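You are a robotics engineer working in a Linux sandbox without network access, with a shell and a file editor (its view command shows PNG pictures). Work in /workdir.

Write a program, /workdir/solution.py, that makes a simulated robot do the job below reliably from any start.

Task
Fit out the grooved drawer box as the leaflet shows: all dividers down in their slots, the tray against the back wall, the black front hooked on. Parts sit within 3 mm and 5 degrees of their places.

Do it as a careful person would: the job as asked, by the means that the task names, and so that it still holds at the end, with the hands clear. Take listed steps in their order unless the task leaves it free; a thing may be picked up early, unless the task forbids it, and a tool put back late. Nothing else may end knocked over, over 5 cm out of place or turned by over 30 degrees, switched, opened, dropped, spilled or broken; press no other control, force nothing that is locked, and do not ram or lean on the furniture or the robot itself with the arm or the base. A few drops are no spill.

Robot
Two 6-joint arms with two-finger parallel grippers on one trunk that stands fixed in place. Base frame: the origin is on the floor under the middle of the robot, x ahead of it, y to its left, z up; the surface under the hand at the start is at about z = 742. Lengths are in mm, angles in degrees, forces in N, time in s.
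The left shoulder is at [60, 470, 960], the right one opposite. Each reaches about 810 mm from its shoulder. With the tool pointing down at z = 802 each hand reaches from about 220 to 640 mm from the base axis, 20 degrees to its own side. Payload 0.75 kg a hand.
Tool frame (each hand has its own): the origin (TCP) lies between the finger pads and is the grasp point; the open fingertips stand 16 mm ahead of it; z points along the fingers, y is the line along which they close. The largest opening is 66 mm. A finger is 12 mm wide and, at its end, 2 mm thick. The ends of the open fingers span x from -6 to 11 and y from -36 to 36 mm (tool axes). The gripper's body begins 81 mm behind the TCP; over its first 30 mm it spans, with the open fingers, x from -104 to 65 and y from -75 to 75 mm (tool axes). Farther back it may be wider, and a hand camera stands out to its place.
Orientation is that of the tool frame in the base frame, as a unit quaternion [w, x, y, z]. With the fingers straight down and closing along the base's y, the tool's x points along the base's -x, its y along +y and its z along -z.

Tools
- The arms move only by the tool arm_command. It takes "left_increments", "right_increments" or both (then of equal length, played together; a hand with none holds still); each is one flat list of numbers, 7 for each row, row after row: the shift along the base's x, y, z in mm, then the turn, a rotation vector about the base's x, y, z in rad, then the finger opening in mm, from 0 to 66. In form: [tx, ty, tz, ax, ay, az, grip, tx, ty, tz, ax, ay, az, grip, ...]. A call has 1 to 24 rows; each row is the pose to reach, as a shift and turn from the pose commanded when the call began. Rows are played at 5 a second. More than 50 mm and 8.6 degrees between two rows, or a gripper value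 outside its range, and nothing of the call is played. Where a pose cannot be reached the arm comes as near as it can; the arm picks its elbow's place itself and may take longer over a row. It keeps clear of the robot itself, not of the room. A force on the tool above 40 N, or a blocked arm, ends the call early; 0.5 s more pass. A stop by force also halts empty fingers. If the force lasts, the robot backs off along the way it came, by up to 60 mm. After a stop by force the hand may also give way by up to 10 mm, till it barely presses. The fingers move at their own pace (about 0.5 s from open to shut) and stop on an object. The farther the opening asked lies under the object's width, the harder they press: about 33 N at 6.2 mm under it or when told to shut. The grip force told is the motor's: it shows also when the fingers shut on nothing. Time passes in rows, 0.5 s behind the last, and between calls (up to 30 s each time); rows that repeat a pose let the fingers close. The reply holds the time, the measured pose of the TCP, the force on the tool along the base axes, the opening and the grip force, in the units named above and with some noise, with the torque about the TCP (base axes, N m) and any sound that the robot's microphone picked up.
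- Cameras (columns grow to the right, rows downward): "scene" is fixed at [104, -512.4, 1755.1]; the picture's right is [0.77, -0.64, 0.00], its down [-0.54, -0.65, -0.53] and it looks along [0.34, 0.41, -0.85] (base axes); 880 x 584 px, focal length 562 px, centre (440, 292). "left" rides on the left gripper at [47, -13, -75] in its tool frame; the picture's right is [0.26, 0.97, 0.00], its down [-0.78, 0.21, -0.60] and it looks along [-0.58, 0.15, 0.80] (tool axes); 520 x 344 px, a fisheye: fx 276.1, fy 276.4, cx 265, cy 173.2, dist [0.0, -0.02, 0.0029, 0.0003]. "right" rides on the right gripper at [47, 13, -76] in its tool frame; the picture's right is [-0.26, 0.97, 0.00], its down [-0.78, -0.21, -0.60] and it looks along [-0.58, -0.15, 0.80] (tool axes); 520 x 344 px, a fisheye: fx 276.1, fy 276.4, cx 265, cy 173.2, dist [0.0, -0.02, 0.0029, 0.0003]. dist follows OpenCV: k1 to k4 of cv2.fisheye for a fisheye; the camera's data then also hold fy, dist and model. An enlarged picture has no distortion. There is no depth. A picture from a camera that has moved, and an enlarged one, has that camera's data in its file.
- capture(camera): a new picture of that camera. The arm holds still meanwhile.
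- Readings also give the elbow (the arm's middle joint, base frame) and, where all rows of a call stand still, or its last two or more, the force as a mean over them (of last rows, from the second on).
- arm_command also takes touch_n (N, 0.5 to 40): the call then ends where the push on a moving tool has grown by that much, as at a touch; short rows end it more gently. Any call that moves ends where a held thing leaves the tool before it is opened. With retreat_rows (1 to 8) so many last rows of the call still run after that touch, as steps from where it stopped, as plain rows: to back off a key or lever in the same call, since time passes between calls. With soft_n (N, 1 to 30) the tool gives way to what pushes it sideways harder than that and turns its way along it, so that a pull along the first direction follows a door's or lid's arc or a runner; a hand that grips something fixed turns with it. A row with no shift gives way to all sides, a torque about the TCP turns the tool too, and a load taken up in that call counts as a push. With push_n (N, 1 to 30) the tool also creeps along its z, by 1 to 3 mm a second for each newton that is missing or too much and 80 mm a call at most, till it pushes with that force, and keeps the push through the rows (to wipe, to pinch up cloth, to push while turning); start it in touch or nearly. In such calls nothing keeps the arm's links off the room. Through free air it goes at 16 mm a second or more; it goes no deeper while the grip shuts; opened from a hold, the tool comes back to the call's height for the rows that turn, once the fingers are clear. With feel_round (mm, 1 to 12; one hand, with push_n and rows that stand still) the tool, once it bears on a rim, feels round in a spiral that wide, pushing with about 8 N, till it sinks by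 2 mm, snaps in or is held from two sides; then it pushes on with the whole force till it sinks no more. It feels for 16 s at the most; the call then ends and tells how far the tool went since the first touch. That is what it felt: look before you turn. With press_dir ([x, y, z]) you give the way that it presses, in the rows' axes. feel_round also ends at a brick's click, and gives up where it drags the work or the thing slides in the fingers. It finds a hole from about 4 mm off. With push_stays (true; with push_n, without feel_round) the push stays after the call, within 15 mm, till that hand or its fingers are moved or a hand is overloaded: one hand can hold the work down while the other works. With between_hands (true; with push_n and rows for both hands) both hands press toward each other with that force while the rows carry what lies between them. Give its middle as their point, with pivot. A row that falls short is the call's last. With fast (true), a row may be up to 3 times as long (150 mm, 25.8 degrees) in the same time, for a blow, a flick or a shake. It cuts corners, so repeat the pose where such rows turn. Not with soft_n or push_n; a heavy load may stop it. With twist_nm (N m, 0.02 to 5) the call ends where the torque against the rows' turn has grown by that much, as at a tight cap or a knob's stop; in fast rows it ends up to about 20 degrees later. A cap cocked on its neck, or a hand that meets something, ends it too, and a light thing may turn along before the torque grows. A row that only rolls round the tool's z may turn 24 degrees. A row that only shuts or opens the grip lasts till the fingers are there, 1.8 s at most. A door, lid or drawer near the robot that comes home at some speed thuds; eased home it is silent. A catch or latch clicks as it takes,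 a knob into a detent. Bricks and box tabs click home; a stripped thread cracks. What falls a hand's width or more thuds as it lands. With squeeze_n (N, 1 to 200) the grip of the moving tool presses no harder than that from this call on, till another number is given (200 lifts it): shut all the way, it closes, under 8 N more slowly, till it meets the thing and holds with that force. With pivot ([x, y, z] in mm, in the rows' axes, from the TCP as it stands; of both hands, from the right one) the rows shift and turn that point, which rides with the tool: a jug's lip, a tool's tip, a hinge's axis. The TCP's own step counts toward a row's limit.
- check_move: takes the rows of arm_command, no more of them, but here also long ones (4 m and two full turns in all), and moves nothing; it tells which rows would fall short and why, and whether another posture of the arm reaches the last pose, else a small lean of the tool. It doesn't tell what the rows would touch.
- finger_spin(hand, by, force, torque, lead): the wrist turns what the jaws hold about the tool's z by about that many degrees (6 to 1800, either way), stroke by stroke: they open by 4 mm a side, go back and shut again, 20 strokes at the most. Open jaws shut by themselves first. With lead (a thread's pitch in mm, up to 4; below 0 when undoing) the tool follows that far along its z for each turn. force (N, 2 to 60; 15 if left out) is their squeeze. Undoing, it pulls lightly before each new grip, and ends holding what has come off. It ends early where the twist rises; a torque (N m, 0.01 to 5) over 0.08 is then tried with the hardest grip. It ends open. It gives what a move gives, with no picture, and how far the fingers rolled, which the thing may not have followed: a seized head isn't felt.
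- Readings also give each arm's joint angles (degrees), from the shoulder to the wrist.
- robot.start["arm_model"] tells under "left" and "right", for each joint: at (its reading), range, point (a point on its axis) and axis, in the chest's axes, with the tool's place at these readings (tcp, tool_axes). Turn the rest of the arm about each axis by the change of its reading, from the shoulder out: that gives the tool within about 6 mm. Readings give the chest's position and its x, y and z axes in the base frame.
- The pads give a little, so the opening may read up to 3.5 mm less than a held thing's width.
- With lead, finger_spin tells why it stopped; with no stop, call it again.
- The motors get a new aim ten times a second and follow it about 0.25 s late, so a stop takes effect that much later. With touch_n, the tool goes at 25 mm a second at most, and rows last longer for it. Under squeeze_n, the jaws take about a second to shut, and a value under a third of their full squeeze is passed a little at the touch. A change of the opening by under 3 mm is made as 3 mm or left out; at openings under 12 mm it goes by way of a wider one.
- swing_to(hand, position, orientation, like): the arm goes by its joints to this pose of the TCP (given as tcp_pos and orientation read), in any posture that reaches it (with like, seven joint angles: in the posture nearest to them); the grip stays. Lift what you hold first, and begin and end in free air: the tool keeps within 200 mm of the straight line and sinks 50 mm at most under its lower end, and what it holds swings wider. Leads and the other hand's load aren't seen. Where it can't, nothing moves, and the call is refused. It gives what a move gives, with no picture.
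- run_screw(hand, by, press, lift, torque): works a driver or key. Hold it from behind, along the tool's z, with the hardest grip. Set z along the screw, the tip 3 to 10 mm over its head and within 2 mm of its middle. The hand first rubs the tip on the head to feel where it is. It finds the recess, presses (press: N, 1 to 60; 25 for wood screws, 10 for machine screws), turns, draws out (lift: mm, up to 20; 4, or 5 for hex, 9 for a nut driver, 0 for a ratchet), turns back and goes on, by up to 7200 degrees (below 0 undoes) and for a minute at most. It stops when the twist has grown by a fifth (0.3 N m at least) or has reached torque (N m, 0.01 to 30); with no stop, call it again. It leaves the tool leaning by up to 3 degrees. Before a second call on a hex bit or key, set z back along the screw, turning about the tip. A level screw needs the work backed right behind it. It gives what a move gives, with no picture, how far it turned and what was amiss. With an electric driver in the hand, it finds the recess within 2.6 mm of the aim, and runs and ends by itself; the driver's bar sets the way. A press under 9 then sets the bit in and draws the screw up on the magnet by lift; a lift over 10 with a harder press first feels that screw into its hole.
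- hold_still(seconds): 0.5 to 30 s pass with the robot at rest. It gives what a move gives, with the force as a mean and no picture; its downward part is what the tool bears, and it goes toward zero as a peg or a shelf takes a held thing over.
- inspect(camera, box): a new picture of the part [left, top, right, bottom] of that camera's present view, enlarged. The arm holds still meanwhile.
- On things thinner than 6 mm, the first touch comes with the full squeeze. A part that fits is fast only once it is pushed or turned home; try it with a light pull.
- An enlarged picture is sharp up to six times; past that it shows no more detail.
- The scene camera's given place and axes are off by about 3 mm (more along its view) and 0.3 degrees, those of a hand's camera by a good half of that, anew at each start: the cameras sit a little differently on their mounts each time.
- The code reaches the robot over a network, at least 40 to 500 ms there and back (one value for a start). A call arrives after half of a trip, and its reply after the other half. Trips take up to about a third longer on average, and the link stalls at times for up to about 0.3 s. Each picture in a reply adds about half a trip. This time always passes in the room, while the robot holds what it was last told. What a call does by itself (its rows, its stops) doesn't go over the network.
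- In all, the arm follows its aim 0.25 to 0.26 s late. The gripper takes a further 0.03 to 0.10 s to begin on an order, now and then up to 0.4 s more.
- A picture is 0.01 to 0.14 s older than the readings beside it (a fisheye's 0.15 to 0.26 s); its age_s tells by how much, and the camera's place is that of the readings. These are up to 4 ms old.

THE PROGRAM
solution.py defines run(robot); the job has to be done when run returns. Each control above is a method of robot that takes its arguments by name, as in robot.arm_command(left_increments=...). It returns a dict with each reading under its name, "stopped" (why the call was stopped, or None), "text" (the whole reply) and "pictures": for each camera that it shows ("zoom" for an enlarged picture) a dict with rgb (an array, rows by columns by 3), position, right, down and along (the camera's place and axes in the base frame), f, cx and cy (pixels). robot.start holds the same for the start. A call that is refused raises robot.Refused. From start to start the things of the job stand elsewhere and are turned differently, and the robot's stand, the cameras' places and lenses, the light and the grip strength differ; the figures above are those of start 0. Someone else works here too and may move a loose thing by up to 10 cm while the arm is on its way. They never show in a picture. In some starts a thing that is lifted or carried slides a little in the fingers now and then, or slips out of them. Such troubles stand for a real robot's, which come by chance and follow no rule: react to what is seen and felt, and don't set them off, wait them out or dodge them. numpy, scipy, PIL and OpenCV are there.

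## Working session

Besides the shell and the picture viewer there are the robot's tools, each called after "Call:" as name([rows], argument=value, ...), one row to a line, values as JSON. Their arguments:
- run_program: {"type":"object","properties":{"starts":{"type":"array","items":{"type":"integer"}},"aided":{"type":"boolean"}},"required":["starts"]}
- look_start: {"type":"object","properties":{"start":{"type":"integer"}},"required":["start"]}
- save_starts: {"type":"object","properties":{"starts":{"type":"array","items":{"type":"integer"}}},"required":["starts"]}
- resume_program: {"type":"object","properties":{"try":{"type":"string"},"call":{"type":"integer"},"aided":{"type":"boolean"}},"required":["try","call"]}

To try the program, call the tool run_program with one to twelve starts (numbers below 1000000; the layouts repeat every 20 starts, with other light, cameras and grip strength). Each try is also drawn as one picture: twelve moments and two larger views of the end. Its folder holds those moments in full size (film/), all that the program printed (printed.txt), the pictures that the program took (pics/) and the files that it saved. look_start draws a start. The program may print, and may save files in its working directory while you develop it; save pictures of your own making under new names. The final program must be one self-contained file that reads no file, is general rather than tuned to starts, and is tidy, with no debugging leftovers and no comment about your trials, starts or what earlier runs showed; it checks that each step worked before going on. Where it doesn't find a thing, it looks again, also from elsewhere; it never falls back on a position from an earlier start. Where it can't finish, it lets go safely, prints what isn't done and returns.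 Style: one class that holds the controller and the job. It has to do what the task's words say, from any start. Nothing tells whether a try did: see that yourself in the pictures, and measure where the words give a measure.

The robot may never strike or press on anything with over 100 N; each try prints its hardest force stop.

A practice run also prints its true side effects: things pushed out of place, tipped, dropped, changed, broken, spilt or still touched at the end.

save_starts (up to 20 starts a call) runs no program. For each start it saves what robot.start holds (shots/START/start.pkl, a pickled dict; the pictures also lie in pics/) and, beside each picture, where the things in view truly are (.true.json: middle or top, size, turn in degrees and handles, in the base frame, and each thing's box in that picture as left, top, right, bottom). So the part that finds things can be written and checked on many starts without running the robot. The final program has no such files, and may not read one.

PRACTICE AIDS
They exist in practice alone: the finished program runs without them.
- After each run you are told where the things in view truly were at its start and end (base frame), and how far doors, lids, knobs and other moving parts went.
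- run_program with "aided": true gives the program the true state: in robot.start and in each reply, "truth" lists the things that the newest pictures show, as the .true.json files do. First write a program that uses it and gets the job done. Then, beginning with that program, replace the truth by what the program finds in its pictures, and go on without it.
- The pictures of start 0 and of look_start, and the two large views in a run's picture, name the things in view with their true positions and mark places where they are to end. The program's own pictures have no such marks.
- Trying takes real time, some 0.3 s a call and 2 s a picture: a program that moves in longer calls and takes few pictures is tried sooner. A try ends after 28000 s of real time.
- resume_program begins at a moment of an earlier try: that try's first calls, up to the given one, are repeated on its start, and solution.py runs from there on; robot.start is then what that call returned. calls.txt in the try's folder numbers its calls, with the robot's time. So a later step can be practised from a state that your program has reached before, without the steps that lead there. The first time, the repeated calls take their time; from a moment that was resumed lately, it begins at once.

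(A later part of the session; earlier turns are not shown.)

```bash
cd /workdir/work; cat src/6_look.py
```

```text
    # ------------------------------------------------------------ looking

    def photograph(self, camera, points):
        """An enlarged view of these points, or None where the camera does not face them."""
        lens = self.lenses[camera]
        M, J = self.locate(camera)
        size = np.array(lens["rgb"].shape[1::-1])
        u = lens_pixels(lens, carry(inverse(M), points))
        margin = 5 + 2 * lens["f"] * np.sqrt(np.trace(J[3:] @ self.cov @ J[3:].T) / 3)
        middle, half = (u.max(0) + u.min(0)) / 2, np.maximum(np.ptp(u, axis=0) / 2 + margin, size / 12)
        low, high = np.clip(middle - half, 0, size), np.clip(middle + half, 0, size)
        if (high - low).min() < 25:
            return None
        hand = camera.split()[0]
        picture = self.robot.inspect(camera=hand, box=[int(v) for v in (*low, *high)])["pictures"]["zoom"]
        return make_view(camera, picture, M)

    def screens(self, camera, without=()):
        """The blocks that may hide something from a camera."""
        return np.concatenate([self.solids(self.things(without), 0.3)] + [
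            self.arm_solids(hand, grow=4, lens=not camera.startswith(hand)) for hand in HANDS])

    def sees(self, camera, eye, points, screens):
        """Which points a camera at this pose has in its frame and not behind these blocks."""
        free = in_frame(self.lenses[camera], carry(inverse(eye), points))
        for some in np.array_split(np.nonzero(free)[0], 1 + free.sum() // 1000):
            free[some] = ~hidden(eye[:3, 3], points[some], screens)
        return free

    def shown(self, view, points, sought=()):
        """Which of a fine grid of points the view shows, free of the arms and of known things."""
        coarse = points[::3, ::3]
        screens = self.screens(view.camera, sought)
        screens[:, :, 4] += 4
        free = (self.sees(view.camera, view.pose, coarse.reshape(-1, 3), screens).reshape(coarse.shape[:2])
                & in_picture(view, pixels(view, coarse), 2))
        return free.repeat(3, 0).repeat(3, 1)[:points.shape[0], :points.shape[1]]

    def visible(self, camera, eye, name, moved=np.eye(4), screens=None):
        """The edge samples of a thing that a camera at this pose would see, were it so moved."""
        members = self.members(name)
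        edges = np.concatenate([carry_edges(self.where(part), self.frames[part].shape.edges)
                                for part in members])
        edges = edges[in_frame(self.lenses[camera], carry(inverse(eye) @ moved, edges[:, :3]))]
        unmoved = carry(inverse(moved), eye[None, :3, 3])[0]
        edges = edges[~hidden(unmoved, edges[:, :3], self.solids(members, -0.15))]
        screens = self.screens(camera, members) if screens is None else screens
        edges = edges[~hidden(eye[:3, 3], carry(moved, edges[:, :3]), screens)]
        across = 0.4 * edge_slopes(unmoved, edges, 0)[:, :3]
        behind = edges[:, :3] + 9 * unit(edges[:, :3] - unmoved)
        crease = np.logical_and(*(hidden(unmoved, behind + side * across, self.solids(members))
                                  for side in (1, -1)))
        edges[crease, 6] *= 0.4
        return edges

    def relation(self, view, name):
        """A thing's pose, and the twist about it that each unknown gives it against the camera."""
        (view.pose, K), (M, J) = self.locate(view.camera), self.locate(name)
        return M, adjoint(shift(*-M[:3, 3])) @ (J - K)

    def sights(self, views, name, moved=np.eye(4)):
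        """The views that would show enough of a thing so moved, each with the edges that it shows."""
        found = []
        for view in views:
            view.pose = self.where(view.camera)
            edges = self.visible(view.camera, view.pose, name, moved)
            edges = edges[in_picture(view, pixels(view, carry(moved, edges[:, :3])), 3)]
            if len(edges) >= 4:
                found.append((view, edges))
        return found if sum(len(edges) for _, edges in found) >= 10 else []

    def match(self, views, name, doubt=np.zeros((6, 6))):
        """Where these views show a thing, allowing for some more doubt; None if too little shows."""
        sights = self.sights(views, name)
        if not sights:
            return None
        M, G = self.relation(sights[0][0], name)
        A = adjoint(pose(M[:3, :3], (0, 0, 0)))
        prior = G @ self.cov @ G.T + A @ self.about_grip(name, doubt) @ A.T
        twist = rough_fit(sights, M[:3, 3], prior, self.rng)
        sights = self.sights(views, name, motion(twist, M[:3, 3]))
        return fine_fit(sights, M[:3, 3], prior, twist) if sights else None

    def accept(self, name, found):
        view = found.views[0]
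        M, G = self.relation(view, name)
        seen = inverse(view.pose) @ motion(found.twist, M[:3, 3]) @ M
        for _ in range(3):
            link = self.cov @ G.T
            self.correct(link @ np.linalg.solve(G @ link, difference(view.pose @ seen, M)))
            M, G = self.relation(view, name)
        for view, information in zip(found.views, found.information):
            G = self.relation(view, name)[1]
            link = self.cov @ G.T
            self.cov -= link @ np.linalg.solve(np.eye(6) + information @ G @ link, information) @ link.T
        self.cov = (self.cov + self.cov.T) / 2
        if self.is_doubtful(name):
            self.weigh_side(found.views, name)

    def weigh_side(self, views, name):
        """Gathers evidence on which way round a nearly symmetric thing stands."""
        M, frame = self.where(name), self.frames[name]
        for sign, moved in (1, np.eye(4)), (-1, M @ HALF_TURN @ inverse(M)):
            for view, edges in self.sights(views, name, moved):
                frame.side += sign * (edge_offsets(view, carry_edges(moved, edges), 1.2)[1] - 0.4).sum()
        if frame.side < 0:
            self.turn_round(name)

    def fit(self, views, name):
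        """Takes in what views show of a thing; gives the fit's score, or 0 if it is hidden."""
        found = self.match(views, name)
        if found is None:
            return 0
        parent = self.frames[name].parent
        if parent in HANDS or found.score < SURE_FIT:
            doubt = ALONG if parent in HOLDERS else SLID if parent else MOVED
            other = self.match(views, name, doubt)
            if (other and other.score - 0.01 * other.surprise > max(found.score + 0.06, POOR_FIT)
                    and other.count > 0.7 * found.count):
                self.loosen(name, doubt)
                found = other
        if found.score > POOR_FIT:
            self.accept(name, found)
        return found.score

    def look(self, cameras, names):
        """Looks at things with these cameras; gives each thing's best score."""
        return self.study([self.photograph(camera, self.outline(names)) for camera in cameras], names)

    def look_closely(self, cameras, names):
        """The same, with pictures of just the ends of the last thing, where they show."""
        M, views = self.where(names[-1]), []
        for camera in cameras:
            seen = carry(inverse(M), self.visible(camera, self.where(camera), names[-1])[:, :3])
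            regions = [region for region in end_regions(self.frames[names[-1]].shape)
                       if ((seen[:, 0] > region[0, 0]) & (seen[:, 0] < region[-1, 0])).sum() >= 5]
            if regions and camera == "scene":
                regions = [np.concatenate(regions)]
            views += [self.photograph(camera, carry(M, region)) for region in regions]
        return self.study(views, names)

    def study(self, views, names):
        """Fits the first thing camera by camera, which places them, and the others in all views at once."""
        self.rest()
        views = list(filter(None, views))
        first = [self.fit([view for view in views if view.camera == camera], names[0])
                 for camera in dict.fromkeys(view.camera for view in views)]
        return {names[0]: max(first, default=0),
                **{name: self.fit(views, name) for name in names[1:]}}

    def is_doubtful(self, name):
        frame = self.frames[name]
        return frame.shape.sided and frame.side < 25 and not self.holds_parts(name)

    def holds_parts(self, name):
        return any(frame.parent == name for frame in self.frames.values())

    def outlooks(self, hand, target, distances=(330, 420)):
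        """Tool poses, within reach and clear of everything, from which the camera faces a point."""
        mount = inverse(self.frames[hand + " camera"].local)
        tools = np.array([
            shift(*target) @ turn(2, around * DEG) @ turn(1, (180 - lean) * DEG) @ shift(z=-distance)
            @ turn(2, roll * DEG) @ turn(0, -14 * DEG) @ mount
            for around, lean, distance, roll in product(
                range(0, 360, 30), (12, 26, 38, 50), distances, range(0, 360, 60))])
        q = joints(hand, tools)
        near = np.linalg.norm(wrist_of(tools) - SHOULDER[hand], axis=1) < 585
        tools = tools[near & (q > LOWEST + 0.1).all(1) & (q < HIGHEST - 0.1).all(1)]
        tools = tools[self.rng.permutation(len(tools))[:150]]
        return tools[self.clearance(hand, tools, self.obstacles(hand), 66) > 50] if len(tools) else tools

    def watch(self, hand, name, elsewhere=False):
        """Moves an empty hand to where its camera, with the scene's, tells best how a part sits.

        A held part is to be seen both where it is and down in its seat.
        """
        self.jaws(hand, 66)
        camera, M, host = hand + " camera", self.where(name), PARTS[name].host
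        ends = carry(M, PARTS[name].shape.tips) - M[:3, 3]
        lever = np.concatenate([adjoint(shift(*-end))[:3] for end in ends])
        loose = np.linalg.inv(spread(3, 3, 3, 2, 2, 2))
        mount, scene, other = self.frames[camera].local, self.where("scene"), other_hand(hand)
        moves = [(1.0, np.eye(4))]
        if self.held(other) == name:
            moves.append((0.5, self.where(host) @ PARTS[name].seat @ inverse(M)))
        stages = [(weight, [(thing, moved if thing == name else np.eye(4), np.concatenate([
            self.solids(self.things([thing, name]), 0.3),
            self.arm_solids(other, moved @ self.where(other), 6)])) for thing in (name, host)])
            for weight, moved in moves]

        def information(source, eye, tool, things):
            own = self.arm_solids(hand, tool, 8, lens=source == "scene")
            total = np.zeros((6, 6))
            for thing, moved, screens in things:
                edges = self.visible(source, eye, thing, moved, np.concatenate([screens, own]))
                slopes = edge_slopes(carry(inverse(moved), eye[None, :3, 3])[0], edges, M[:3, 3])
                total += np.linalg.inv((slopes.T * edges[:, 6] * 4) @ slopes + 0.1 * loose)
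            return np.linalg.inv(total)

        here, ranked = self.where(hand), []
        earlier = information(camera, here @ mount, here, stages[0][1]) if elsewhere else 0
        tools = list(self.outlooks(hand, M[:3, 3])[:50])
        if not elsewhere and self.clearance(hand, here[None], self.obstacles(hand))[0] > 35:
            tools.append(here)
        for tool in tools:
            away = np.abs(joints(hand, tool) - joints(hand, here)).max()
            cost = 0.1 * away + 0.2 * (away > 0)
            for weight, things in stages:
                known = (loose + information(camera, tool @ mount, tool, things)
                         + 0.6 * information("scene", scene, tool, things) + (weight == 1) * earlier)
                cost += weight * np.log(np.trace(lever @ np.linalg.solve(known, lever.T)))
            if not elsewhere or away > 0.3:
                ranked.append((cost, tool))
        for _, tool in sorted(ranked, key=lambda option: option[0])[:8]:
            if tool is here or self.route(hand, tool)[0] < 10 and self.travel(hand, tool, make_way=False):
                return

    def spot(self, view, name, area, least):
        """Searches what a view shows of some points on the table for a standing thing."""
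        low, high = area[:, :2].min(0) - 10, area[:, :2].max(0) + 10
        before = self.where(name)
        sought = [name, *self.members(name), *(self.done if name == "box" else ())]
        view.pose = self.where(view.camera)
        points, rgb = plan_view(view, TABLE, low - 100, high + 100, 6.0)
        free = self.shown(view, points, sought)
        if free.sum() < 300:
            return False
        view.table = np.median(tones(rgb)[free], 0)
        pieces = [(self.frames[part].shape, inverse(before) @ self.where(part)) for part in self.members(name)]
        others = self.solids(self.things(sought))
        for score, M in sightings(view, pieces, MAT if name == "box" else TABLE, low, high,
                                  lambda points: self.shown(view, points, sought)):
            if M[:2, 0] @ before[:2, 0] < 0:
                M = M @ HALF_TURN
            if (score > 0.8 and gap(M[:3, 3] + [[0, 0, 15]], others)[0] > 22
                    and self.confirm(view.camera, name, M, before[2, 3] < 0, least)):
                return True
        self.add(name, None, before, STANDING)
        return False

    def confirm(self, camera, name, M, either_way, least):
        """Takes a close look at a sighting and keeps it if its score is at least so high."""
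        self.add(name, None, M, STANDING)
        view = self.photograph(camera, self.outline([name]))
        fits = []
        for place in (M, M @ HALF_TURN)[:1 + (either_way and name in HOLDERS)] if view else ():
            self.add(name, None, place, STANDING)
            found = self.match([view], name)
            if found and found.score > least and found.count >= 25:
                fits.append((found, place))
        if fits:
            found, place = max(fits, key=lambda fit: fit[0].score)
            self.add(name, None, place, STANDING)
            self.accept(name, found)
        return bool(fits)

    def scout(self, hands, points, need):
        """Takes an empty hand to where its camera shows most of what is needed; gives that camera."""
        options = []
        for hand in (hand for hand in hands if not self.held(hand)):
            self.jaws(hand, 66)
            camera, things = hand + " camera", self.solids(self.things(), 10)
            for target in points[self.rng.choice(len(points), 3, p=need / need.sum())]:
                tools = self.outlooks(hand, target, (430, 520))
                for tool in tools[tools[:, 2, 3] > 1040][:20]:
                    eye = tool @ self.frames[camera].local
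                    free = self.sees(camera, eye, points, np.concatenate(
                        [things, self.arm_solids(hand, tool, 12, lens=False)]))
                    way = unit(eye[:3, 3] - points)
                    options.append((free * need @ (way[:, 2] * (way @ eye[:3, 2])) ** 2, hand, tool))
        for _, hand, tool in sorted(options, key=lambda option: -option[0])[:8]:
            if self.route(hand, tool)[0] < 10 and self.travel(hand, tool):
                return hand + " camera"
        return "scene"

    def find(self, *names):
        """Searches for standing things with the scene camera, then with the hands' cameras
        wherever few pictures have reached; first of all near the place where one stood."""
        missing, seen = list(names), np.zeros(len(SEARCH_GRID))
        last = self.where(names[0])[:3, 3]
        for attempt in range(14):
            near = (np.abs(SEARCH_GRID - last).max(1) < 130) | (last[2] < 0) | (attempt > 4)
            points = SEARCH_GRID[near]
            camera = self.scout(HANDS, points, 0.3 ** seen[near]) if attempt % 5 else "scene"
            sought = [part for name in missing for part in (name, *self.members(name))]
            screens = self.screens(camera, sought)
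            screens[:, :, 4] += 12
            free = self.sees(camera, self.where(camera), points, screens)
            seen[near] += free
            view = self.photograph(camera, points[free]) if free.sum() > 10 else None
            missing = [name for name in missing
                       if not (view and self.spot(view, name, points[free], 0.58 - 0.007 * attempt))]
            if not missing:
                return
        raise RuntimeError(f"the {missing[0]} was not found")

    def resting_poses(self, name, last, scatter, count=4000):
        """Random poses in which a part that fell from a pose could have come to rest."""
        form, rng = PARTS[name].shape, self.rng
        floor = cv2.dilate(relief(self.solids(self.things([name]))), np.ones((3, 3)))
        middle = shift(z=form.height / 2)
        points = carry(inverse(middle), form.edges[::1 + len(form.edges) // 150, :3])
        spots = (last @ middle)[:2, 3] + rng.normal(0, scatter, (count, 2)) * rng.random((count, 1))
        heading = turn(2, np.arctan2(last[1, 0], last[0, 0])
                       + rng.normal(0, scatter / 130, count) * rng.random(count))
        heading[:, :2, 3] = spots
        roll = turn(0, np.where(rng.random(count) < 0.6, rng.integers(-1, 2, count) * np.pi / 2,
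                                rng.uniform(-2, 2, count)))
        pitch, height = np.zeros(count), np.full(count, np.inf)
        for step in 0, 15, 15, 10, 7, 5, 3, 2, 1:
            trial = pitch + rng.normal(0, step * DEG, count)
            at = carry(heading @ turn(1, trial) @ roll, points)
            z = (floor[cells_of(at)] - at[..., 2]).max(1)
            pitch, height = np.where(z < height, trial, pitch), np.minimum(z, height)
        heading[:, 2, 3] = height
        return heading @ turn(1, pitch) @ roll @ inverse(middle)

    def seek(self, name):
        """Finds a part that may have fallen: where it was taken from, in its seat, or lying about."""
        plan, frame, last = PARTS[name], self.frames[name], self.where(name)
        form = plan.shape
        upside_down = shift(z=form.height) @ turn(0, np.pi)
        for attempt in range(4):
            self.add(name, None, NOT_FOUND, STANDING)
            poses = self.resting_poses(name, last, 35 + 25 * attempt)
            area = carry(poses[:60], corners(form.solids[:1])).reshape(-1, 3)
            cameras = {"scene", *(self.scout([hand], area, np.ones(len(area))) for hand in HANDS)}
            views = list(filter(None, [self.photograph(camera, area) for camera in sorted(cameras)]))
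            for thing in "box", *(holder for holder in HOLDERS if self.members(holder)):
                self.study(views, [thing])
            others = self.solids(self.things([name]))
            guesses = [(*frame.origin, ALONG if frame.origin[0] else STANDING, 0.05),
                       (plan.host, plan.seat, TOUCHED + PLAY, 0.05)]
            for some in np.array_split(poses, 5):
                local = inverse(self.where("box")) @ likeliest(views, form, some, self.rng)
                guesses += [("box", local, FALLEN, 0), ("box", local @ upside_down, FALLEN, 0)]
            fits = []
            for parent, local, doubt, bonus in guesses:
                self.add(name, parent, local, doubt)
                found, M = self.match(views, name), self.where(name)
                if found and found.score + bonus > SURE_FIT:
                    edges = carry(motion(found.twist, M[:3, 3]) @ M, form.edges[:, :3])
                    if bonus or np.mean(gap(edges, others) < 1) < 0.4:
                        fits.append(((found.score + bonus - 0.4) * found.count ** 0.3,
                                     found, parent, local, doubt, bonus))
            if fits:
                _, found, parent, local, doubt, bonus = max(fits, key=lambda fit: fit[0])
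                self.add(name, parent, local, doubt)
                frame.side, self.fallen = 0.0, not bonus
                self.accept(name, found)
                return
        raise RuntimeError(f"the {name} fell and was not found again")

    def find_leaflet(self):
        """Finds the foot of the standing leaflet and counts it among the fixtures."""
        x, y = self.where("box")[:2, 3]
        low, high = (220, y - 450), (900, y + 450)
        view = self.photograph("scene", np.array(list(product(*zip(low, high), [TABLE]))))
        points, rgb = plan_view(view, TABLE, low, high, 4.0)
        free, tone = self.shown(view, points), tones(rgb)
        light, red, yellow = np.moveaxis(tone - np.median(tone[free & (points[..., 0] < 650)], 0), -1, 0)
        paper = points[largest(free & (light > 0.15) & (red < -0.08) & (yellow < -0.11)
                               & (points[..., 0] > x + 100))]
        foot = shift(self.outline(["box"])[:, 0].max() + 30, y, TABLE)
        width = -300, 300
        if len(paper) > 300:
            lines = []
            for yaw in np.arange(-20, 21) * DEG:
                local = carry(turn(2, -yaw), paper)
                first = np.percentile(local[:, 0], 0.3)
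                lines.append((local[local[:, 0] < first + 10, 1], turn(2, yaw) @ shift(first - 3, 0, TABLE)))
            along, foot = max(lines, key=lambda line: len(line[0]))
            width = min(along.min(), along.max() - 430), max(along.max(), along.min() + 430)
        self.fixtures = np.concatenate([self.fixtures, blocks(
            cuboids([[0, 200, *width, 0, 130], [45, 200, *width, 130, 270]]), foot)])
```

```bash
cd /workdir/work; cat src/7a_plan.py
```

```text
    # ------------------------------------------------------------ planning

    def whim(self):
        """A random addition to a cost, so that a grip that has just failed is not chosen over and over."""
        return self.misses * self.rng.random()

    def options(self, name, hand, ignored=()):
        """The grips, with their costs, that serve both where a part is and in its seat.

        A grip is the tool's pose in the frame of the part, which may first be turned round.
        """
        form, holder = PARTS[name].shape, self.frames[name].parent
        hold, around, found = form.holds, self.surroundings([name, *ignored]), []
        tools, spot, lean = grips(hold.spots, hold.side, form.height - hold.depth, range(-50, 51, 10))
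        usual = (spot / hold.easy) ** 2 + (lean / (30 * DEG)) ** 2 + crowding(seat_room(name, tools))
        for turned in [False] if form.sided else [False, True]:
            M = self.where(name) @ turn(2, np.pi * turned)
            if holder == hand:
                tools = (inverse(M) @ self.where(hand))[None]
                costs = crowding(seat_room(name, tools) + 3) + 2 * turned
            elif holder not in HANDS:
                at = M @ tools
                costs = usual + np.maximum(workable(hand, at), workable(hand, shift(z=50) @ at))
                some = np.isfinite(costs)
                costs[some] += crowding(gap(carry(at[some], hand_points(hold.opening)), around).min(1))
            else:
                break
            found += [Record(cost=cost, grip=tool, turned=turned, hand=hand, start=M @ tool)
                      for cost, tool in zip(costs, tools) if np.isfinite(cost)]
        return found

    def fitting_cost(self, name, hand, tools):
        """The cost of these grips on a part for putting it into the box where that stands."""
        at = self.where("box") @ seat_in_box(name) @ tools
        room = gap(carry(at, hand_points(40)), self.surroundings([name, "box", *self.done])).min(1)
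        above = shift(z=PARTS[name].shape.entry + 15) @ at
        return np.maximum(workable(hand, at), workable(hand, above)) + crowding(room - 6)

    def seat_costs(self, name, boxes):
        """For each pose of the box, the least cost of fitting a part, and the better hand."""
        costs = np.full((2, len(boxes)), np.inf)
        for k, hand in enumerate(HANDS):
            options = self.options(name, hand, ["box", *self.done])
            if options:
                wrists = wrist_of(seat_in_box(name) @ np.array([option.grip for option in options]))
                level = np.float32(carry(boxes, wrists) - SHOULDER[hand])
                rise = level[..., 2] + PARTS[name].shape.entry + 15
                reach = np.hypot(np.hypot(level[..., 0], level[..., 1]), np.maximum(rise, -level[..., 2]))
                cost = stretch_cost(reach + 4) + [option.cost for option in options]
                if self.frames[name].parent not in ("box", "tray", *HANDS):
                    tips = np.array([option.start @ FINGERTIP for option in options])[:, :3, 3]
                    local = np.float32(carry(np.linalg.inv(boxes), tips))
                    outside = np.linalg.norm(np.maximum(np.abs(local[..., :2]) - (172, 122), 0), axis=-1)
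                    below = BOX.height - local[..., 2]
                    cost += np.where(below > 0, crowding(outside - 0.5 * below - 18), 0)
                costs[k] = cost.min(1)
        return costs.min(0), HANDS[costs.min(1).argmin()]

    def choose(self, name):
        """The best hand and grip for a part, with the box where it is; None if there is none."""
        seat, found = self.where("box") @ seat_in_box(name), []
        for hand in HANDS:
            options = self.options(name, hand)
            costs = self.fitting_cost(name, hand, np.array([option.grip for option in options]).reshape(-1, 4, 4))
            for option, cost in zip(options, costs):
                roll = (joints(hand, seat @ option.grip) - joints(hand, option.start))[5]
                option.cost += cost + 0.1 * roll ** 2 + self.whim()
            found += options
        best = min(found, key=lambda option: option.cost, default=None)
        return best if best and np.isfinite(best.cost) else None

    def onward_cost(self, name, hand, tools):
        """The cost of fitting a part with these grips, or else of the further handover that they need."""
        form = PARTS[name].shape
        turns = [tools] if form.sided else [tools, HALF_TURN @ tools]
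        direct = np.min([crowding(seat_room(name, some)) + self.fitting_cost(name, hand, some) for some in turns], 0)
        off_top = np.linalg.norm((tools @ FINGERTIP)[:, :3, 3] - form.height * UP, axis=1)
        return np.minimum(direct, 8 - np.minimum(off_top, 50) / 25)

    def any_grip(self, name):
        """The best hand and pinch of whatever kind for a part as it lies."""
        M, form, around, found = self.where(name), PARTS[name].shape, self.surroundings([name]), []
        for pinch, hand in product(pinches(form, (0, -25, 25)), HANDS):
            at, way = M @ pinch.grips, M[:3, :3] @ pinch.way
            costs = (pinch.costs + 3 * (1 - way[2])
                     + np.maximum(workable(hand, at), workable(hand, shift(*45 * way) @ at)))
            some = np.nonzero(np.isfinite(costs))[0] if way[2] > 0.2 else []
            if len(some):
                room = np.min([gap(carry(shift(*back * way) @ at[some], hand_points(opening)), around).min(1)
                               for back, opening in ((3, pinch.thickness + 6), (3, pinch.opening),
                                                     (20, pinch.opening), (40, pinch.opening))], 0)
                costs = costs[some] + crowding(room + 1) + 0.5 * self.onward_cost(name, hand, pinch.true[some])
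                found += [Record(cost=cost + self.whim(), hand=hand, hold=pinch, grip=pinch.grips[k],
                                 true=pinch.true[k]) for k, cost in zip(some, costs) if np.isfinite(cost)]
        if not found:
            raise RuntimeError(f"no hand can get at the {name} where it lies")
        return min(found, key=lambda option: option.cost)

    def meeting(self, name, giver):
        """A pose in the air for a held part, and the pinch with which the other hand takes it there."""
        taker, form = other_hand(giver), PARTS[name].shape
        held = inverse(self.frames[name].local)
        taken = np.concatenate([blocks(solids, held) for solids in (GRIPPER, LENS, finger_solids(66))])
        poses = np.array([shift(x, y, 990) @ turn(2, yaw * DEG) @ turn(0, roll * DEG) @ turn(1, pitch * DEG)
                          @ shift(z=-form.height / 2) for x, y, yaw, roll, pitch in product(
                              (330, 400), (-60, 60), range(0, 360, 30), range(0, 360, 45), (-40, 0, 40))])
        giving = workable(giver, poses @ held) + 2 * (1 + (poses @ held)[:, 2, 2]) ** 2
        poses, giving, options, found = poses[np.isfinite(giving)], giving[np.isfinite(giving)], [], []
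        for pinch in pinches(form):
            room = gap(carry(pinch.grips, hand_points(pinch.opening)), taken).min(1)
            costs = pinch.costs + crowding(room / 2) + self.onward_cost(name, taker, pinch.grips)
            options += [(cost + self.whim(), pinch, grip) for cost, grip in zip(costs, pinch.grips)]
        for cost, pinch, grip in sorted(options, key=lambda option: option[0])[:40]:
            at = poses @ grip
            costs = (cost + giving + 2 * (1 + at[:, 2, 2]) ** 2
                     + np.maximum(workable(taker, at), workable(taker, poses @ shift(*95 * pinch.way) @ grip)))
            found += [(costs[k], poses[k], pinch, grip) for k in np.argsort(costs)[:8] if np.isfinite(costs[k])]
        for _, M, pinch, grip in sorted(found, key=lambda option: option[0]):
            if (self.clearance(giver, (M @ held)[None], self.surroundings([name]))[0] > 25
                    and self.clearance(taker, (M @ grip)[None], np.concatenate([
                        self.surroundings([name]), self.arm_solids(giver, M @ held)]), pinch.opening)[0] > 5):
                return M, pinch, grip
        raise RuntimeError(f"the {name} cannot be passed to the other hand")

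    def floor_room(self, boxes, outline):
        """For each pose of the box, the gap from an outline on it to what else is on the table."""
        free = np.uint8(relief(self.surroundings(["box", *self.done])) == TABLE)
        distance = 2 * (cv2.distanceTransform(free, cv2.DIST_L2, 5)
                        - cv2.distanceTransform(1 - free, cv2.DIST_L2, 5))
        return np.concatenate([distance[cells_of(carry(some, outline))].min(1)
                               for some in np.array_split(boxes, 20)])

    def box_route(self, names, must_move=False):
        """Poses along which to slide the box for the coming parts; none if it stands well."""
        size = 25, 33, 72
        cells = np.indices(size).reshape(3, -1).T
        start = np.ravel_multi_index((12, 16, 0), size)
        M = self.where("box")
        boxes = turn(2, np.arctan2(M[1, 0], M[0, 0]) + cells[:, 2] * 5 * DEG)
        boxes[:, :3, 3] = np.c_[M[:2, 3] + (cells[:, :2] - (12, 16)) * 12.0, np.full(len(cells), MAT)]
        room = self.floor_room(boxes, ring((-172, 172), (-122, 122)))
        room = np.minimum(room, boxes[:, 0, 3] - self.nearest)
        free = room >= min(4, room[start])
        toll = 1 + (np.maximum(22 - room, 0) / 8) ** 2
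        ways = []
        for step in list(product((-1, 0, 1), repeat=3))[14:]:
            to = np.ravel_multi_index((cells + step).T, size, mode=("clip", "clip", "wrap"))
            at = np.nonzero(free & free[to])[0]
            ways.append((0.05 * np.linalg.norm(step) * (toll[at] + toll[to[at]]) / 2, at, to[at]))
        weight, at, to = map(np.concatenate, zip(*ways))
        graph = coo_matrix((weight, (at, to)), shape=(len(cells),) * 2)
        effort, previous = dijkstra(graph, directed=False, indices=start, return_predecessors=True)
        ends = np.nonzero(np.isfinite(effort) & (cells[:, 2] % 2 == 0) & (cells[:, :2].sum(1) % 2 == 0))[0]
        total = effort[ends] + WORTH_A_MOVE * (ends != start) + 0.2 * toll[ends]
        total[must_move & (effort[ends] < 0.2)] = np.inf
        weight, first = 1.0, None
        for name in names:
            cost, hand = self.seat_costs(name, boxes[ends])
            if name == "front":
                cost += crowding(self.floor_room(boxes[ends], ring((-215, -172), (-135, 135))) / 2)
            weight = 0.1 if first not in (None, hand) else weight
            total += weight * np.minimum(cost, 7) if first else cost
            first, weight = first or hand, min(weight, 0.6)
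        if not np.isfinite(total.min()):
            raise RuntimeError(f"the box has no place where the {names[0]} can be put in")
        path = [ends[total.argmin()]]
        while path[-1] != start:
            path.append(previous[path[-1]])
        path = boxes[path[::-1]]
        smooth = [between(b, between(a, c, 0.5), 0.5) for a, b, c in zip(path, path[1:], path[2:])]
        return [path[0], *smooth, path[-1]] if len(path) > 1 else []

    def wall_grips(self, hand, path):
        """Pinches on the box's walls, with how many poses of a path each can follow and its cost."""
        tools, lean = [], []
        for quarter in range(4):
            spots, side = (range(-135, 136, 45), -116) if quarter % 2 == 0 else (range(-80, 81, 40), -166)
            some = grips(spots, side, 65, (-40, -20, 0, 20, 40))
            tools.extend(turn(2, quarter * np.pi / 2) @ some[0])
            lean.extend(some[2])
        points = hand_points(BOX.holds.opening)
        inside = self.solids(["box", *self.done])
        shut = hand_points(16)
        around = self.surroundings(["box", *self.done])
        found = []
        for tool, angle in zip(tools, lean):
            along = np.array(path) @ tool
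            cost = workable(hand, along)
            cost[1:][np.abs(np.diff(joints(hand, along)[:, 5])) > 1] = np.inf
            if (np.isfinite(cost[1] + workable(hand, shift(z=35) @ along[0]))
                    and gap(carry(along[0], points), inside).min() > 5
                    and gap(carry(along[0], shut), inside).min() > 0):
                cost[gap(carry(along, points), around).min(1) < 10] = np.inf
                count = np.argmin(np.r_[np.isfinite(cost), False])
                if count > 1:
                    found.append(Record(grip=tool, count=count, hand=hand,
                                        cost=0.5 * cost[:count].max() + (angle / (35 * DEG)) ** 2 + self.whim()))
        return found

    def drag_grips(self, path):
        """The pinches, one for each hand if that can be, that take the box farthest along a path."""
        left, right = ([] if self.held(hand) else self.wall_grips(hand, path) for hand in HANDS)
        pairs = []
        for a, b in product(left, right):
            apart = np.linalg.norm((a.grip - b.grip)[:2, 3])
            if apart > 150:
                count = min(a.count, b.count)
                pairs.append((a.cost + b.cost + 250 / apart + 2 * (count < len(path)) - 0.5 * count, count, a, b))
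        for _, count, a, b in sorted(pairs, key=lambda pair: pair[0])[:200]:
            if all(self.clearance("left", (M @ a.grip)[None], self.arm_solids("right", M @ b.grip))[0] > 35
                   for M in (path[0], path[count // 2], path[count - 1])):
                return count, [a, b]
        if not left + right:
            raise RuntimeError("no hand can take hold of the box")
        best = min(left + right, key=lambda one: one.cost - 0.5 * min(one.count, 6))
        return min(best.count, 6), [best]
```

```bash
cd /workdir/work; cat src/7b_job.py; cat s2.py; cat sol_drop.py drops.py
```

```text
    # ------------------------------------------------------------ taking hold

    def supports(self, name):
        """What a thing stands in, from the table up, and the thing itself."""
        parent = self.frames[name].parent
        return [name] if parent in (None, *HANDS) else [*self.supports(parent), name]

    def has_stayed(self, name, before, limit):
        change = difference(self.where(name), before)
        return np.linalg.norm(change[:3]) < limit and np.linalg.norm(change[3:]) < limit / 150

    def approach(self, hand, name, grip, hold, make_way=True):
        """Brings the open hand before a grip and looks; tells whether the thing is where it was."""
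        before, names = self.where(name), self.supports(name)
        self.jaws(hand, 66)
        back = shift(*95 * (before[:3, :3] @ hold.way - UP)) @ before @ grip
        if not self.travel(hand, raised(hand, back, 95, 594), make_way):
            return False
        if self.look(["scene", hand + " camera"], names)[names[0]] < POOR_FIT:
            if self.frames[names[0]].parent is None:
                self.find(names[0])
            return False
        return self.has_stayed(name, before, 15)

    def take(self, hand, name, grip, hold):
        """Brings the fingers astride a wall and shuts them; tells whether they hold it."""
        before = self.where(name)
        way = before[:3, :3] @ hold.way
        lift = shift(*(hold.depth + 12) * way)
        self.jaws(hand, hold.opening)
        self.glide(hand, lift @ before @ grip, 15)
        self.look([hand + " camera"], self.supports(name))
        if self.has_stayed(name, before, 10):
            goal = self.where(name) @ grip
            self.settle(hand, lift @ goal, 2.0)
            self.glide(hand, goal, 6, learn=False)
            if abs(difference(self.where(hand), goal)[:3] @ way) < 7:
                self.settle(hand, goal, 1.2, tries=2)
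            if (abs(difference(self.where(hand), goal)[:3] @ way) < 4
                    and -3.5 < self.jaws(hand, 0) - hold.thickness < 3):
                return True
            self.misses += 1
        self.withdraw(hand, hold.opening, 45 * way)
        return False

    def grasp(self, hand, name, grip, hold, true=None):
        """Takes hold of a part, which goes with the hand from then on and comes to lie true in it."""
        if not (self.approach(hand, name, grip, hold) and self.take(hand, name, grip, hold)):
            return False
        frame, true = self.frames[name], grip if true is None else true
        if frame.parent not in HANDS and not self.fallen:
            frame.origin = frame.parent, frame.local
        off = (inverse(self.where(name) @ grip) @ self.where(hand))[:3, 3] * [1, 0, 1]
        self.add(name, hand, inverse(true @ shift(*off)), np.zeros((6, 6)))
        self.loosen(name, GRIPPED * (4 if self.fallen else 1))
        return True

    def withdraw(self, hand, opening, way):
        self.jaws(hand, opening)
        self.glide(hand, shift(*way) @ self.where(hand), 10, learn=False)

    def drag(self, path):
        """Slides the box along as much of a path as one hold on its walls allows."""
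        count, pinches = self.drag_grips(path)
        hands = [pinch.hand for pinch in pinches]
        if not all(self.approach(pinch.hand, "box", pinch.grip, BOX.holds, pinch is pinches[0])
                   for pinch in pinches):
            return
        if all(self.take(pinch.hand, "box", pinch.grip, BOX.holds) for pinch in pinches):
            grip = {hand: inverse(self.where("box")) @ self.where(hand) for hand in hands}
            path = [self.where("box"), *path[1:count]]
            poses = np.array([between(a, b, share) for a, b in zip(path, path[1:]) for share in (0.5, 1)])
            self.follow({hand: self.aim(hand, shift(z=-1) @ poses @ grip[hand]) for hand in hands}, learn=False)
            M = between(*[self.where(hand) @ inverse(grip[hand]) for hand in (hands[0], hands[-1])], 0.5)
            self.add("box", None, shift(*M[:2, 3], MAT) @ turn(2, np.arctan2(M[1, 0], M[0, 0])), STANDING)
        holding = [hand for hand in hands if self.arms[hand].grip == 0]
        for hand in holding:
            self.jaws(hand, BOX.holds.opening)
        for hand in holding:
            self.withdraw(hand, BOX.holds.opening, 60 * UP)
        self.jaws(hands[0], 66)
        if self.look(["scene", hands[0] + " camera"], ["box"])["box"] < POOR_FIT:
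            self.find("box")

    def shift_box(self, name):
        """Slides the box till this part, and the next ones if possible, can be put in."""
        coming = [name] + [part for part in PARTS if part != name and part not in self.done]
        for attempt in range(7):
            reachable = self.choose(name) is not None
            path = self.box_route(coming, must_move=not reachable)
            if not path or reachable and attempt > 2:
                return
            self.drag(path)

    def pick(self, name):
        """Takes hold of a part and lifts it; gives the hand, or None if that failed."""
        option = self.choose(name)
        if option:
            if option.turned:
                self.turn_round(name)
            taken = self.grasp(option.hand, name, option.grip, PARTS[name].shape.holds)
        elif self.fallen:
            option = self.any_grip(name)
            taken = self.grasp(option.hand, name, option.grip, option.hold, option.true)
        if not option or not taken:
            return None
        if self.fallen or np.abs(self.ends(name)[:, :2]).max() > 25:
            self.glide(option.hand, shift(z=60) @ self.where(option.hand))
        return option.hand

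    def hand_over(self, name, giver):
        """Passes a held part to the other hand; gives the hand that holds it afterwards."""
        taker = other_hand(giver)
        self.travel(giver, self.meeting(name, giver)[0] @ inverse(self.frames[name].local))
        self.oversee(name, giver)
        M, pinch, grip = self.meeting(name, giver)
        self.travel(giver, M @ inverse(self.frames[name].local))
        opening = min(self.arms[giver].opening + STRADDLE, 66)
        if not self.grasp(taker, name, grip, pinch):
            return giver
        self.withdraw(giver, opening, -70 * self.where(giver)[:3, 2])
        return taker

    def regrip(self, name, hand):
        """Passes a held part from hand to hand, or slides the box, till the part can be put in."""
        for _ in range(6):
            option = self.choose(name)
            if option:
                if option.turned:
                    self.turn_round(name)
                return hand
            if self.options(name, hand) and not self.fallen:
                self.park(hand)
                self.shift_box(name)
            else:
                hand = self.hand_over(name, hand)
        raise RuntimeError(f"the {name} cannot be held so that it goes in")

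    # ------------------------------------------------------------ fitting

    def ends(self, name):
        """How far the two tips of a part are from their seats: along, across and above."""
        plan = PARTS[name]
        tips = plan.shape.tips
        return carry(inverse(self.where(plan.host) @ plan.seat) @ self.where(name), tips) - tips

    def is_seated(self, name):
        off = self.ends(name)
        return off[:, 2].max() < 2 and np.linalg.norm(off.mean(0)) < 2.4

    def observe(self, name, hand, touched=False):
        """Looks closely at a part and at what it goes into, and tells whether both were made out.

        A touch may have shifted either.
        """
        names = [*self.supports(PARTS[name].host), name]
        cameras = [other_hand(hand) + " camera", "scene"]
        self.loosen(name, TOUCHED if touched else CARRIED)
        for host in names[:-1] if touched else ():
            self.loosen(host, NUDGED)
        scores = self.look_closely(cameras, names)
        if scores["box"] < SURE_FIT or scores[name] < POOR_FIT:
            scores = self.look(cameras, names)
        if scores["box"] < POOR_FIT:
            self.find("box")
        return min(scores["box"], scores[name]) > POOR_FIT

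    def oversee(self, name, hand, elsewhere=False):
        """Has the free hand take up a good viewpoint and look; tries others if the part is not made out."""
        for attempt in range(3):
            self.watch(other_hand(hand), name, elsewhere or attempt > 0)
            self.look([other_hand(hand) + " camera"], ["box", name])
            if self.observe(name, hand):
                return True
        return False

    def carrying(self, name, height, aside=(0.0, 0.0)):
        """The tool's pose that puts a held part so far above and beside its seat."""
        plan = PARTS[name]
        return self.where(plan.host) @ plan.seat @ shift(*aside, height) @ inverse(self.frames[name].local)

    def hover(self, name, hand, aside):
        """Brings a held part level and close over the rim, by sight."""
        rim = PARTS[name].shape.entry
        for attempt in range(6):
            off = self.ends(name) - [*aside, rim]
            low = off[:, 2].min()
            if low > 2 and np.abs(off[:, :2]).max() < 2.5 + attempt / 2 and off[:, 2].max() < 14:
                return
            if low < 2:
                self.glide(hand, shift(z=11 - low) @ self.where(hand), 5)
            self.glide(hand, self.carrying(name, rim + 10, aside))
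            self.observe(name, hand, touched=low < 2)

    def pass_level(self, name, hand, level, aside):
        """Runs up to a height till the readings show the part true over its slots, then goes on down."""
        def path(heights):
            return {hand: self.aim(hand, np.array([self.carrying(name, level + h, aside) for h in heights]))}

        for attempt in range(10):
            self.arms[hand].onward = None
            self.follow(path([9, 12, 12, 9, 6.5, 4]), pause=False)
            miss = np.abs(self.ends(name)[:, :2] - aside).max(0)
            if (miss < np.multiply((0.4, 0.8), 1 + attempt / 8)).all():
                break
        self.follow(path([1.5, -1, -3.5, -6, -8]), learn=False)

    def lower(self, name, hand, aside):
        """Takes a held part down to its seat, step by step.

        An end that lags rubs or rests on something: the part is then levelled, led a little farther
        from that end's wall, and run up to that height again.
        """
        rim, lean, setbacks, before = PARTS[name].shape.entry, 0.0, 0, np.inf
        while setbacks < 8:
            heights = self.ends(name)[:, 2]
            top, lag = heights.max(), heights[1] - heights[0]
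            if top < min(2 + 0.5 * setbacks, 3.5):
                return True
            if top < min(rim - 3, before - 2) and abs(lag) < 3.5:
                step = 7 if top > rim - 7 else 16
                self.glide(hand, self.carrying(name, top - step if top > step + 3 else -2, (lean, aside)),
                           3, learn=False)
            else:
                if top < rim + 2:
                    setbacks += 1
                    lean = (np.clip(lean - 0.4 * np.sign(lag), -1.2, 1.2) if abs(lag) > 2
                            else (0, 0, 0.5, -0.5)[setbacks % 4])
                    self.glide(hand, self.carrying(name, top + 2, (lean, aside)), 3, learn=False)
                    if top > rim - 6 or setbacks % 2 == 0:
                        self.oversee(name, hand, elsewhere=True)
                elif np.isfinite(before):
                    setbacks += 1
                if top > rim - 6:
                    top = rim
                    self.hover(name, hand, (lean, aside))
                self.pass_level(name, hand, top, (lean, aside))
            before = top
            self.observe(name, hand, touched=True)
        return False

    def insert(self, name, hand):
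        """Carries a part over its seat, unless it is there, puts it in and lets go."""
        plan = PARTS[name]
        form = plan.shape
        aside = -5.0 if name == "tray" else 0.0
        if np.abs(self.ends(name)[:, :2]).max() > 25 or self.ends(name)[:, 2].max() > form.entry + 40:
            self.travel(hand, self.carrying(name, form.entry + 30, (0, -12 if name == "front" else aside)))
        if not self.oversee(name, hand):
            raise RuntimeError(f"the {name} cannot be made out in the hand")
        if self.ends(name)[:, 2].min() > form.entry:
            self.hover(name, hand, (0, aside))
            if len(self.visible("scene", self.where("scene"), name)) < 0.12 * len(form.edges):
                self.oversee(name, hand, elsewhere=True)
        if not self.lower(name, hand, aside) and self.ends(name)[:, 2].max() > form.entry - 8:
            return
        if name == "tray":
            self.glide(hand, self.carrying(name, 0, (0, 3)), 3, learn=False)
            self.observe(name, hand, touched=True)
        self.attach(name, plan.host)
        self.withdraw(hand, form.holds.thickness + LET_GO, 70 * UP)
        if not (self.observe(name, hand, touched=True) and self.is_seated(name)):
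            self.oversee(name, hand, elsewhere=True)

    def place(self, name):
        """Fetches a part and fits it, till it is seen to sit in its place."""
        self.misses, self.fallen = 0, False
        for attempt in range(12):
            try:
                hand = self.frames[name].parent
                if hand not in HANDS:
                    if self.misses and attempt % 2 == 0:
                        self.seek(name)
                    if not self.fallen:
                        self.shift_box(name)
                    hand = self.pick(name)
                if hand:
                    self.insert(name, self.regrip(name, hand))
            except InterruptedError as slip:
                print(f"The {name} slipped out of the fingers.")
                self.withdraw(*slip.args, PARTS[name].shape.holds.thickness + LET_GO, 70 * UP)
                self.seek(name)
            if self.frames[name].parent == PARTS[name].host and self.is_seated(name):
                self.done.append(name)
                return
        raise RuntimeError(f"the {name} did not go in")

# offline: seek on the saved views, then the grip plans
from s1 import *
import dev
dev.instrument(m,save=False); dev.LOG=sys.stdout
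for s in map(int,sys.argv[1:]):
    L=dev.LOG; dev.LOG=open('/dev/null','w'); DrawerFitter=m.DrawerFitter
    run=tape.rundir(f'021_start{s}'); calls,F=tape.files(run); n=int(re.search(r'CASE (\d+)',open(run+'/log.txt').read())[1])
    k=min(k for k in range(n-3,n) if k in F and calls[k][0]=='inspect')
    f,views,names=dev.restore(m,f'021_start{s}',k); name,hand,last=pickle.load(open(run+'/drop.pkl','rb'))
    f.robot=Record(n=0,last={},truth=[t for c in calls[n-3:n] for t in c[2].get('truth') or []])
    f.scout=lambda h,*a:h[0]+' camera'; f.rest=lambda:None; V={v.camera:v for v in views}; f.photograph=lambda c,a:V.get(c)
    f.add(name,None,last,m.STANDING); buf=__import__('io').StringIO(); dev.LOG=buf
    try:
        f.seek(name); o=f.choose(name); print('   choose',o and (o.hand,round(o.cost,1)),file=buf)
        if not o:
            o=f.any_grip(name); f.add(name,o.hand,m.inverse(o.true),m.GRIPPED); h=o.hand
            for i in range(3):
                if f.choose(name): print('   serves',h,file=buf); break
                M,p,g=f.meeting(name,h); h=m.other_hand(h); f.add(name,h,m.inverse(g),m.GRIPPED)
    except RuntimeError as e: print('   ERR',e,file=buf)
    print(s,name,[l.split(': ')[1][:9] for l in buf.getvalue().split('\n') if '#' in l and name+':' in l]); print(*[l for l in buf.getvalue().split('\n') if l.startswith('   ') and not l.startswith('    ')],sep='\n'); dev.LOG=L
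import sys; sys.path.insert(0,'/workdir/work')
import dev, drops, numpy as np, pickle
CASES={84:('long divider 1',1,.8),86:('long divider 2',2,.9),87:('cross divider 1',2,.15),88:('cross divider 2',3,.3),
       90:('short divider 1',2,.6),93:('short divider 2',2,1.),94:('tray',2,.8),95:('tray divider 1',2,.95),96:('front',2,.9),99:('cross divider 1',1,1.)}
def run(robot):
    m,f=dev.start(robot); name,phase,share=CASES[drops.number()]
    drops.arm(m,f,{name:(phase,share)})
    def recover(name,hand):
        last=f.where(name); pickle.dump((name,hand,last),open('drop.pkl','wb'))
        f.withdraw(hand,30,70); f.add(name,None,m.NOT_FOUND,m.STANDING)
        pts=m.SEARCH_GRID[np.abs(m.SEARCH_GRID-last[:3,3])[:,:2].max(1)<100]
        held=f.held; cams=['scene']
        for h in m.HANDS:
            f.held=lambda x,h=h:None if x==h else 'box'
            old=f.clearance; 
            def clear(*a,**k):
                keep=f.held; f.held=held
                try: return old(*a,**k)
                finally: f.held=keep
            f.clearance=clear; ob=f.obstacles
            def obs(*a,**k):
                keep=f.held; f.held=held
                try: return ob(*a,**k)
                finally: f.held=keep
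            f.obstacles=obs
            cams.append(f.scout(pts,np.ones(len(pts)))); f.clearance=old; f.obstacles=ob
        f.held=held
        r=m.PARTS[name].shape.tips[1,0]+90
        area=last[:3,3]*[1,1,0]+m.corners([[(-r,r),(-r,r),(740,830)]])
        f.study([f.photograph(c,area) for c in dict.fromkeys(cams)],['box']); dev.log('CASE',f.robot.n)
        raise SystemExit
    f.recover=recover
    try: f.work()
    except SystemExit: pass
    finally: dev.state(m,f)
"""dev only: lets a part fall at a chosen moment"""
import os,re,dev,numpy as np
def arm(m,f,plan):
    """plan: {part: (phase, share)}; phase 1 lift, 2 carry, 3 coming down to the rim"""
    old=f.follow; count={}
    def follow(paths,learn=True,pause=True):
        hand=list(paths)[0]; name=f.held(hand)
        if name in plan:
            count[name]=count.get(name,0)+1; phase,share=plan[name]
            if count[name]==phase:
                del plan[name]; path=list(paths[hand]); k=max(1,int(len(path)*share)); a=f.arms[hand]
                old({hand:path[:k]},False,False); a.grip=m.PARTS[name].shape.holds.thickness+8
                dev.log(f'[{f.robot.n} t0] DROP',name,f.where(name)[:3,3].round(0))
                old({hand:(path[k:]+[path[-1]])[:1]},False,False); a.onward=None; f.jaws(hand,0)
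        return old(paths,learn,pause)
    f.follow=follow
def number(): return int(re.search(r'start(\d+)',os.getcwd())[1])
```

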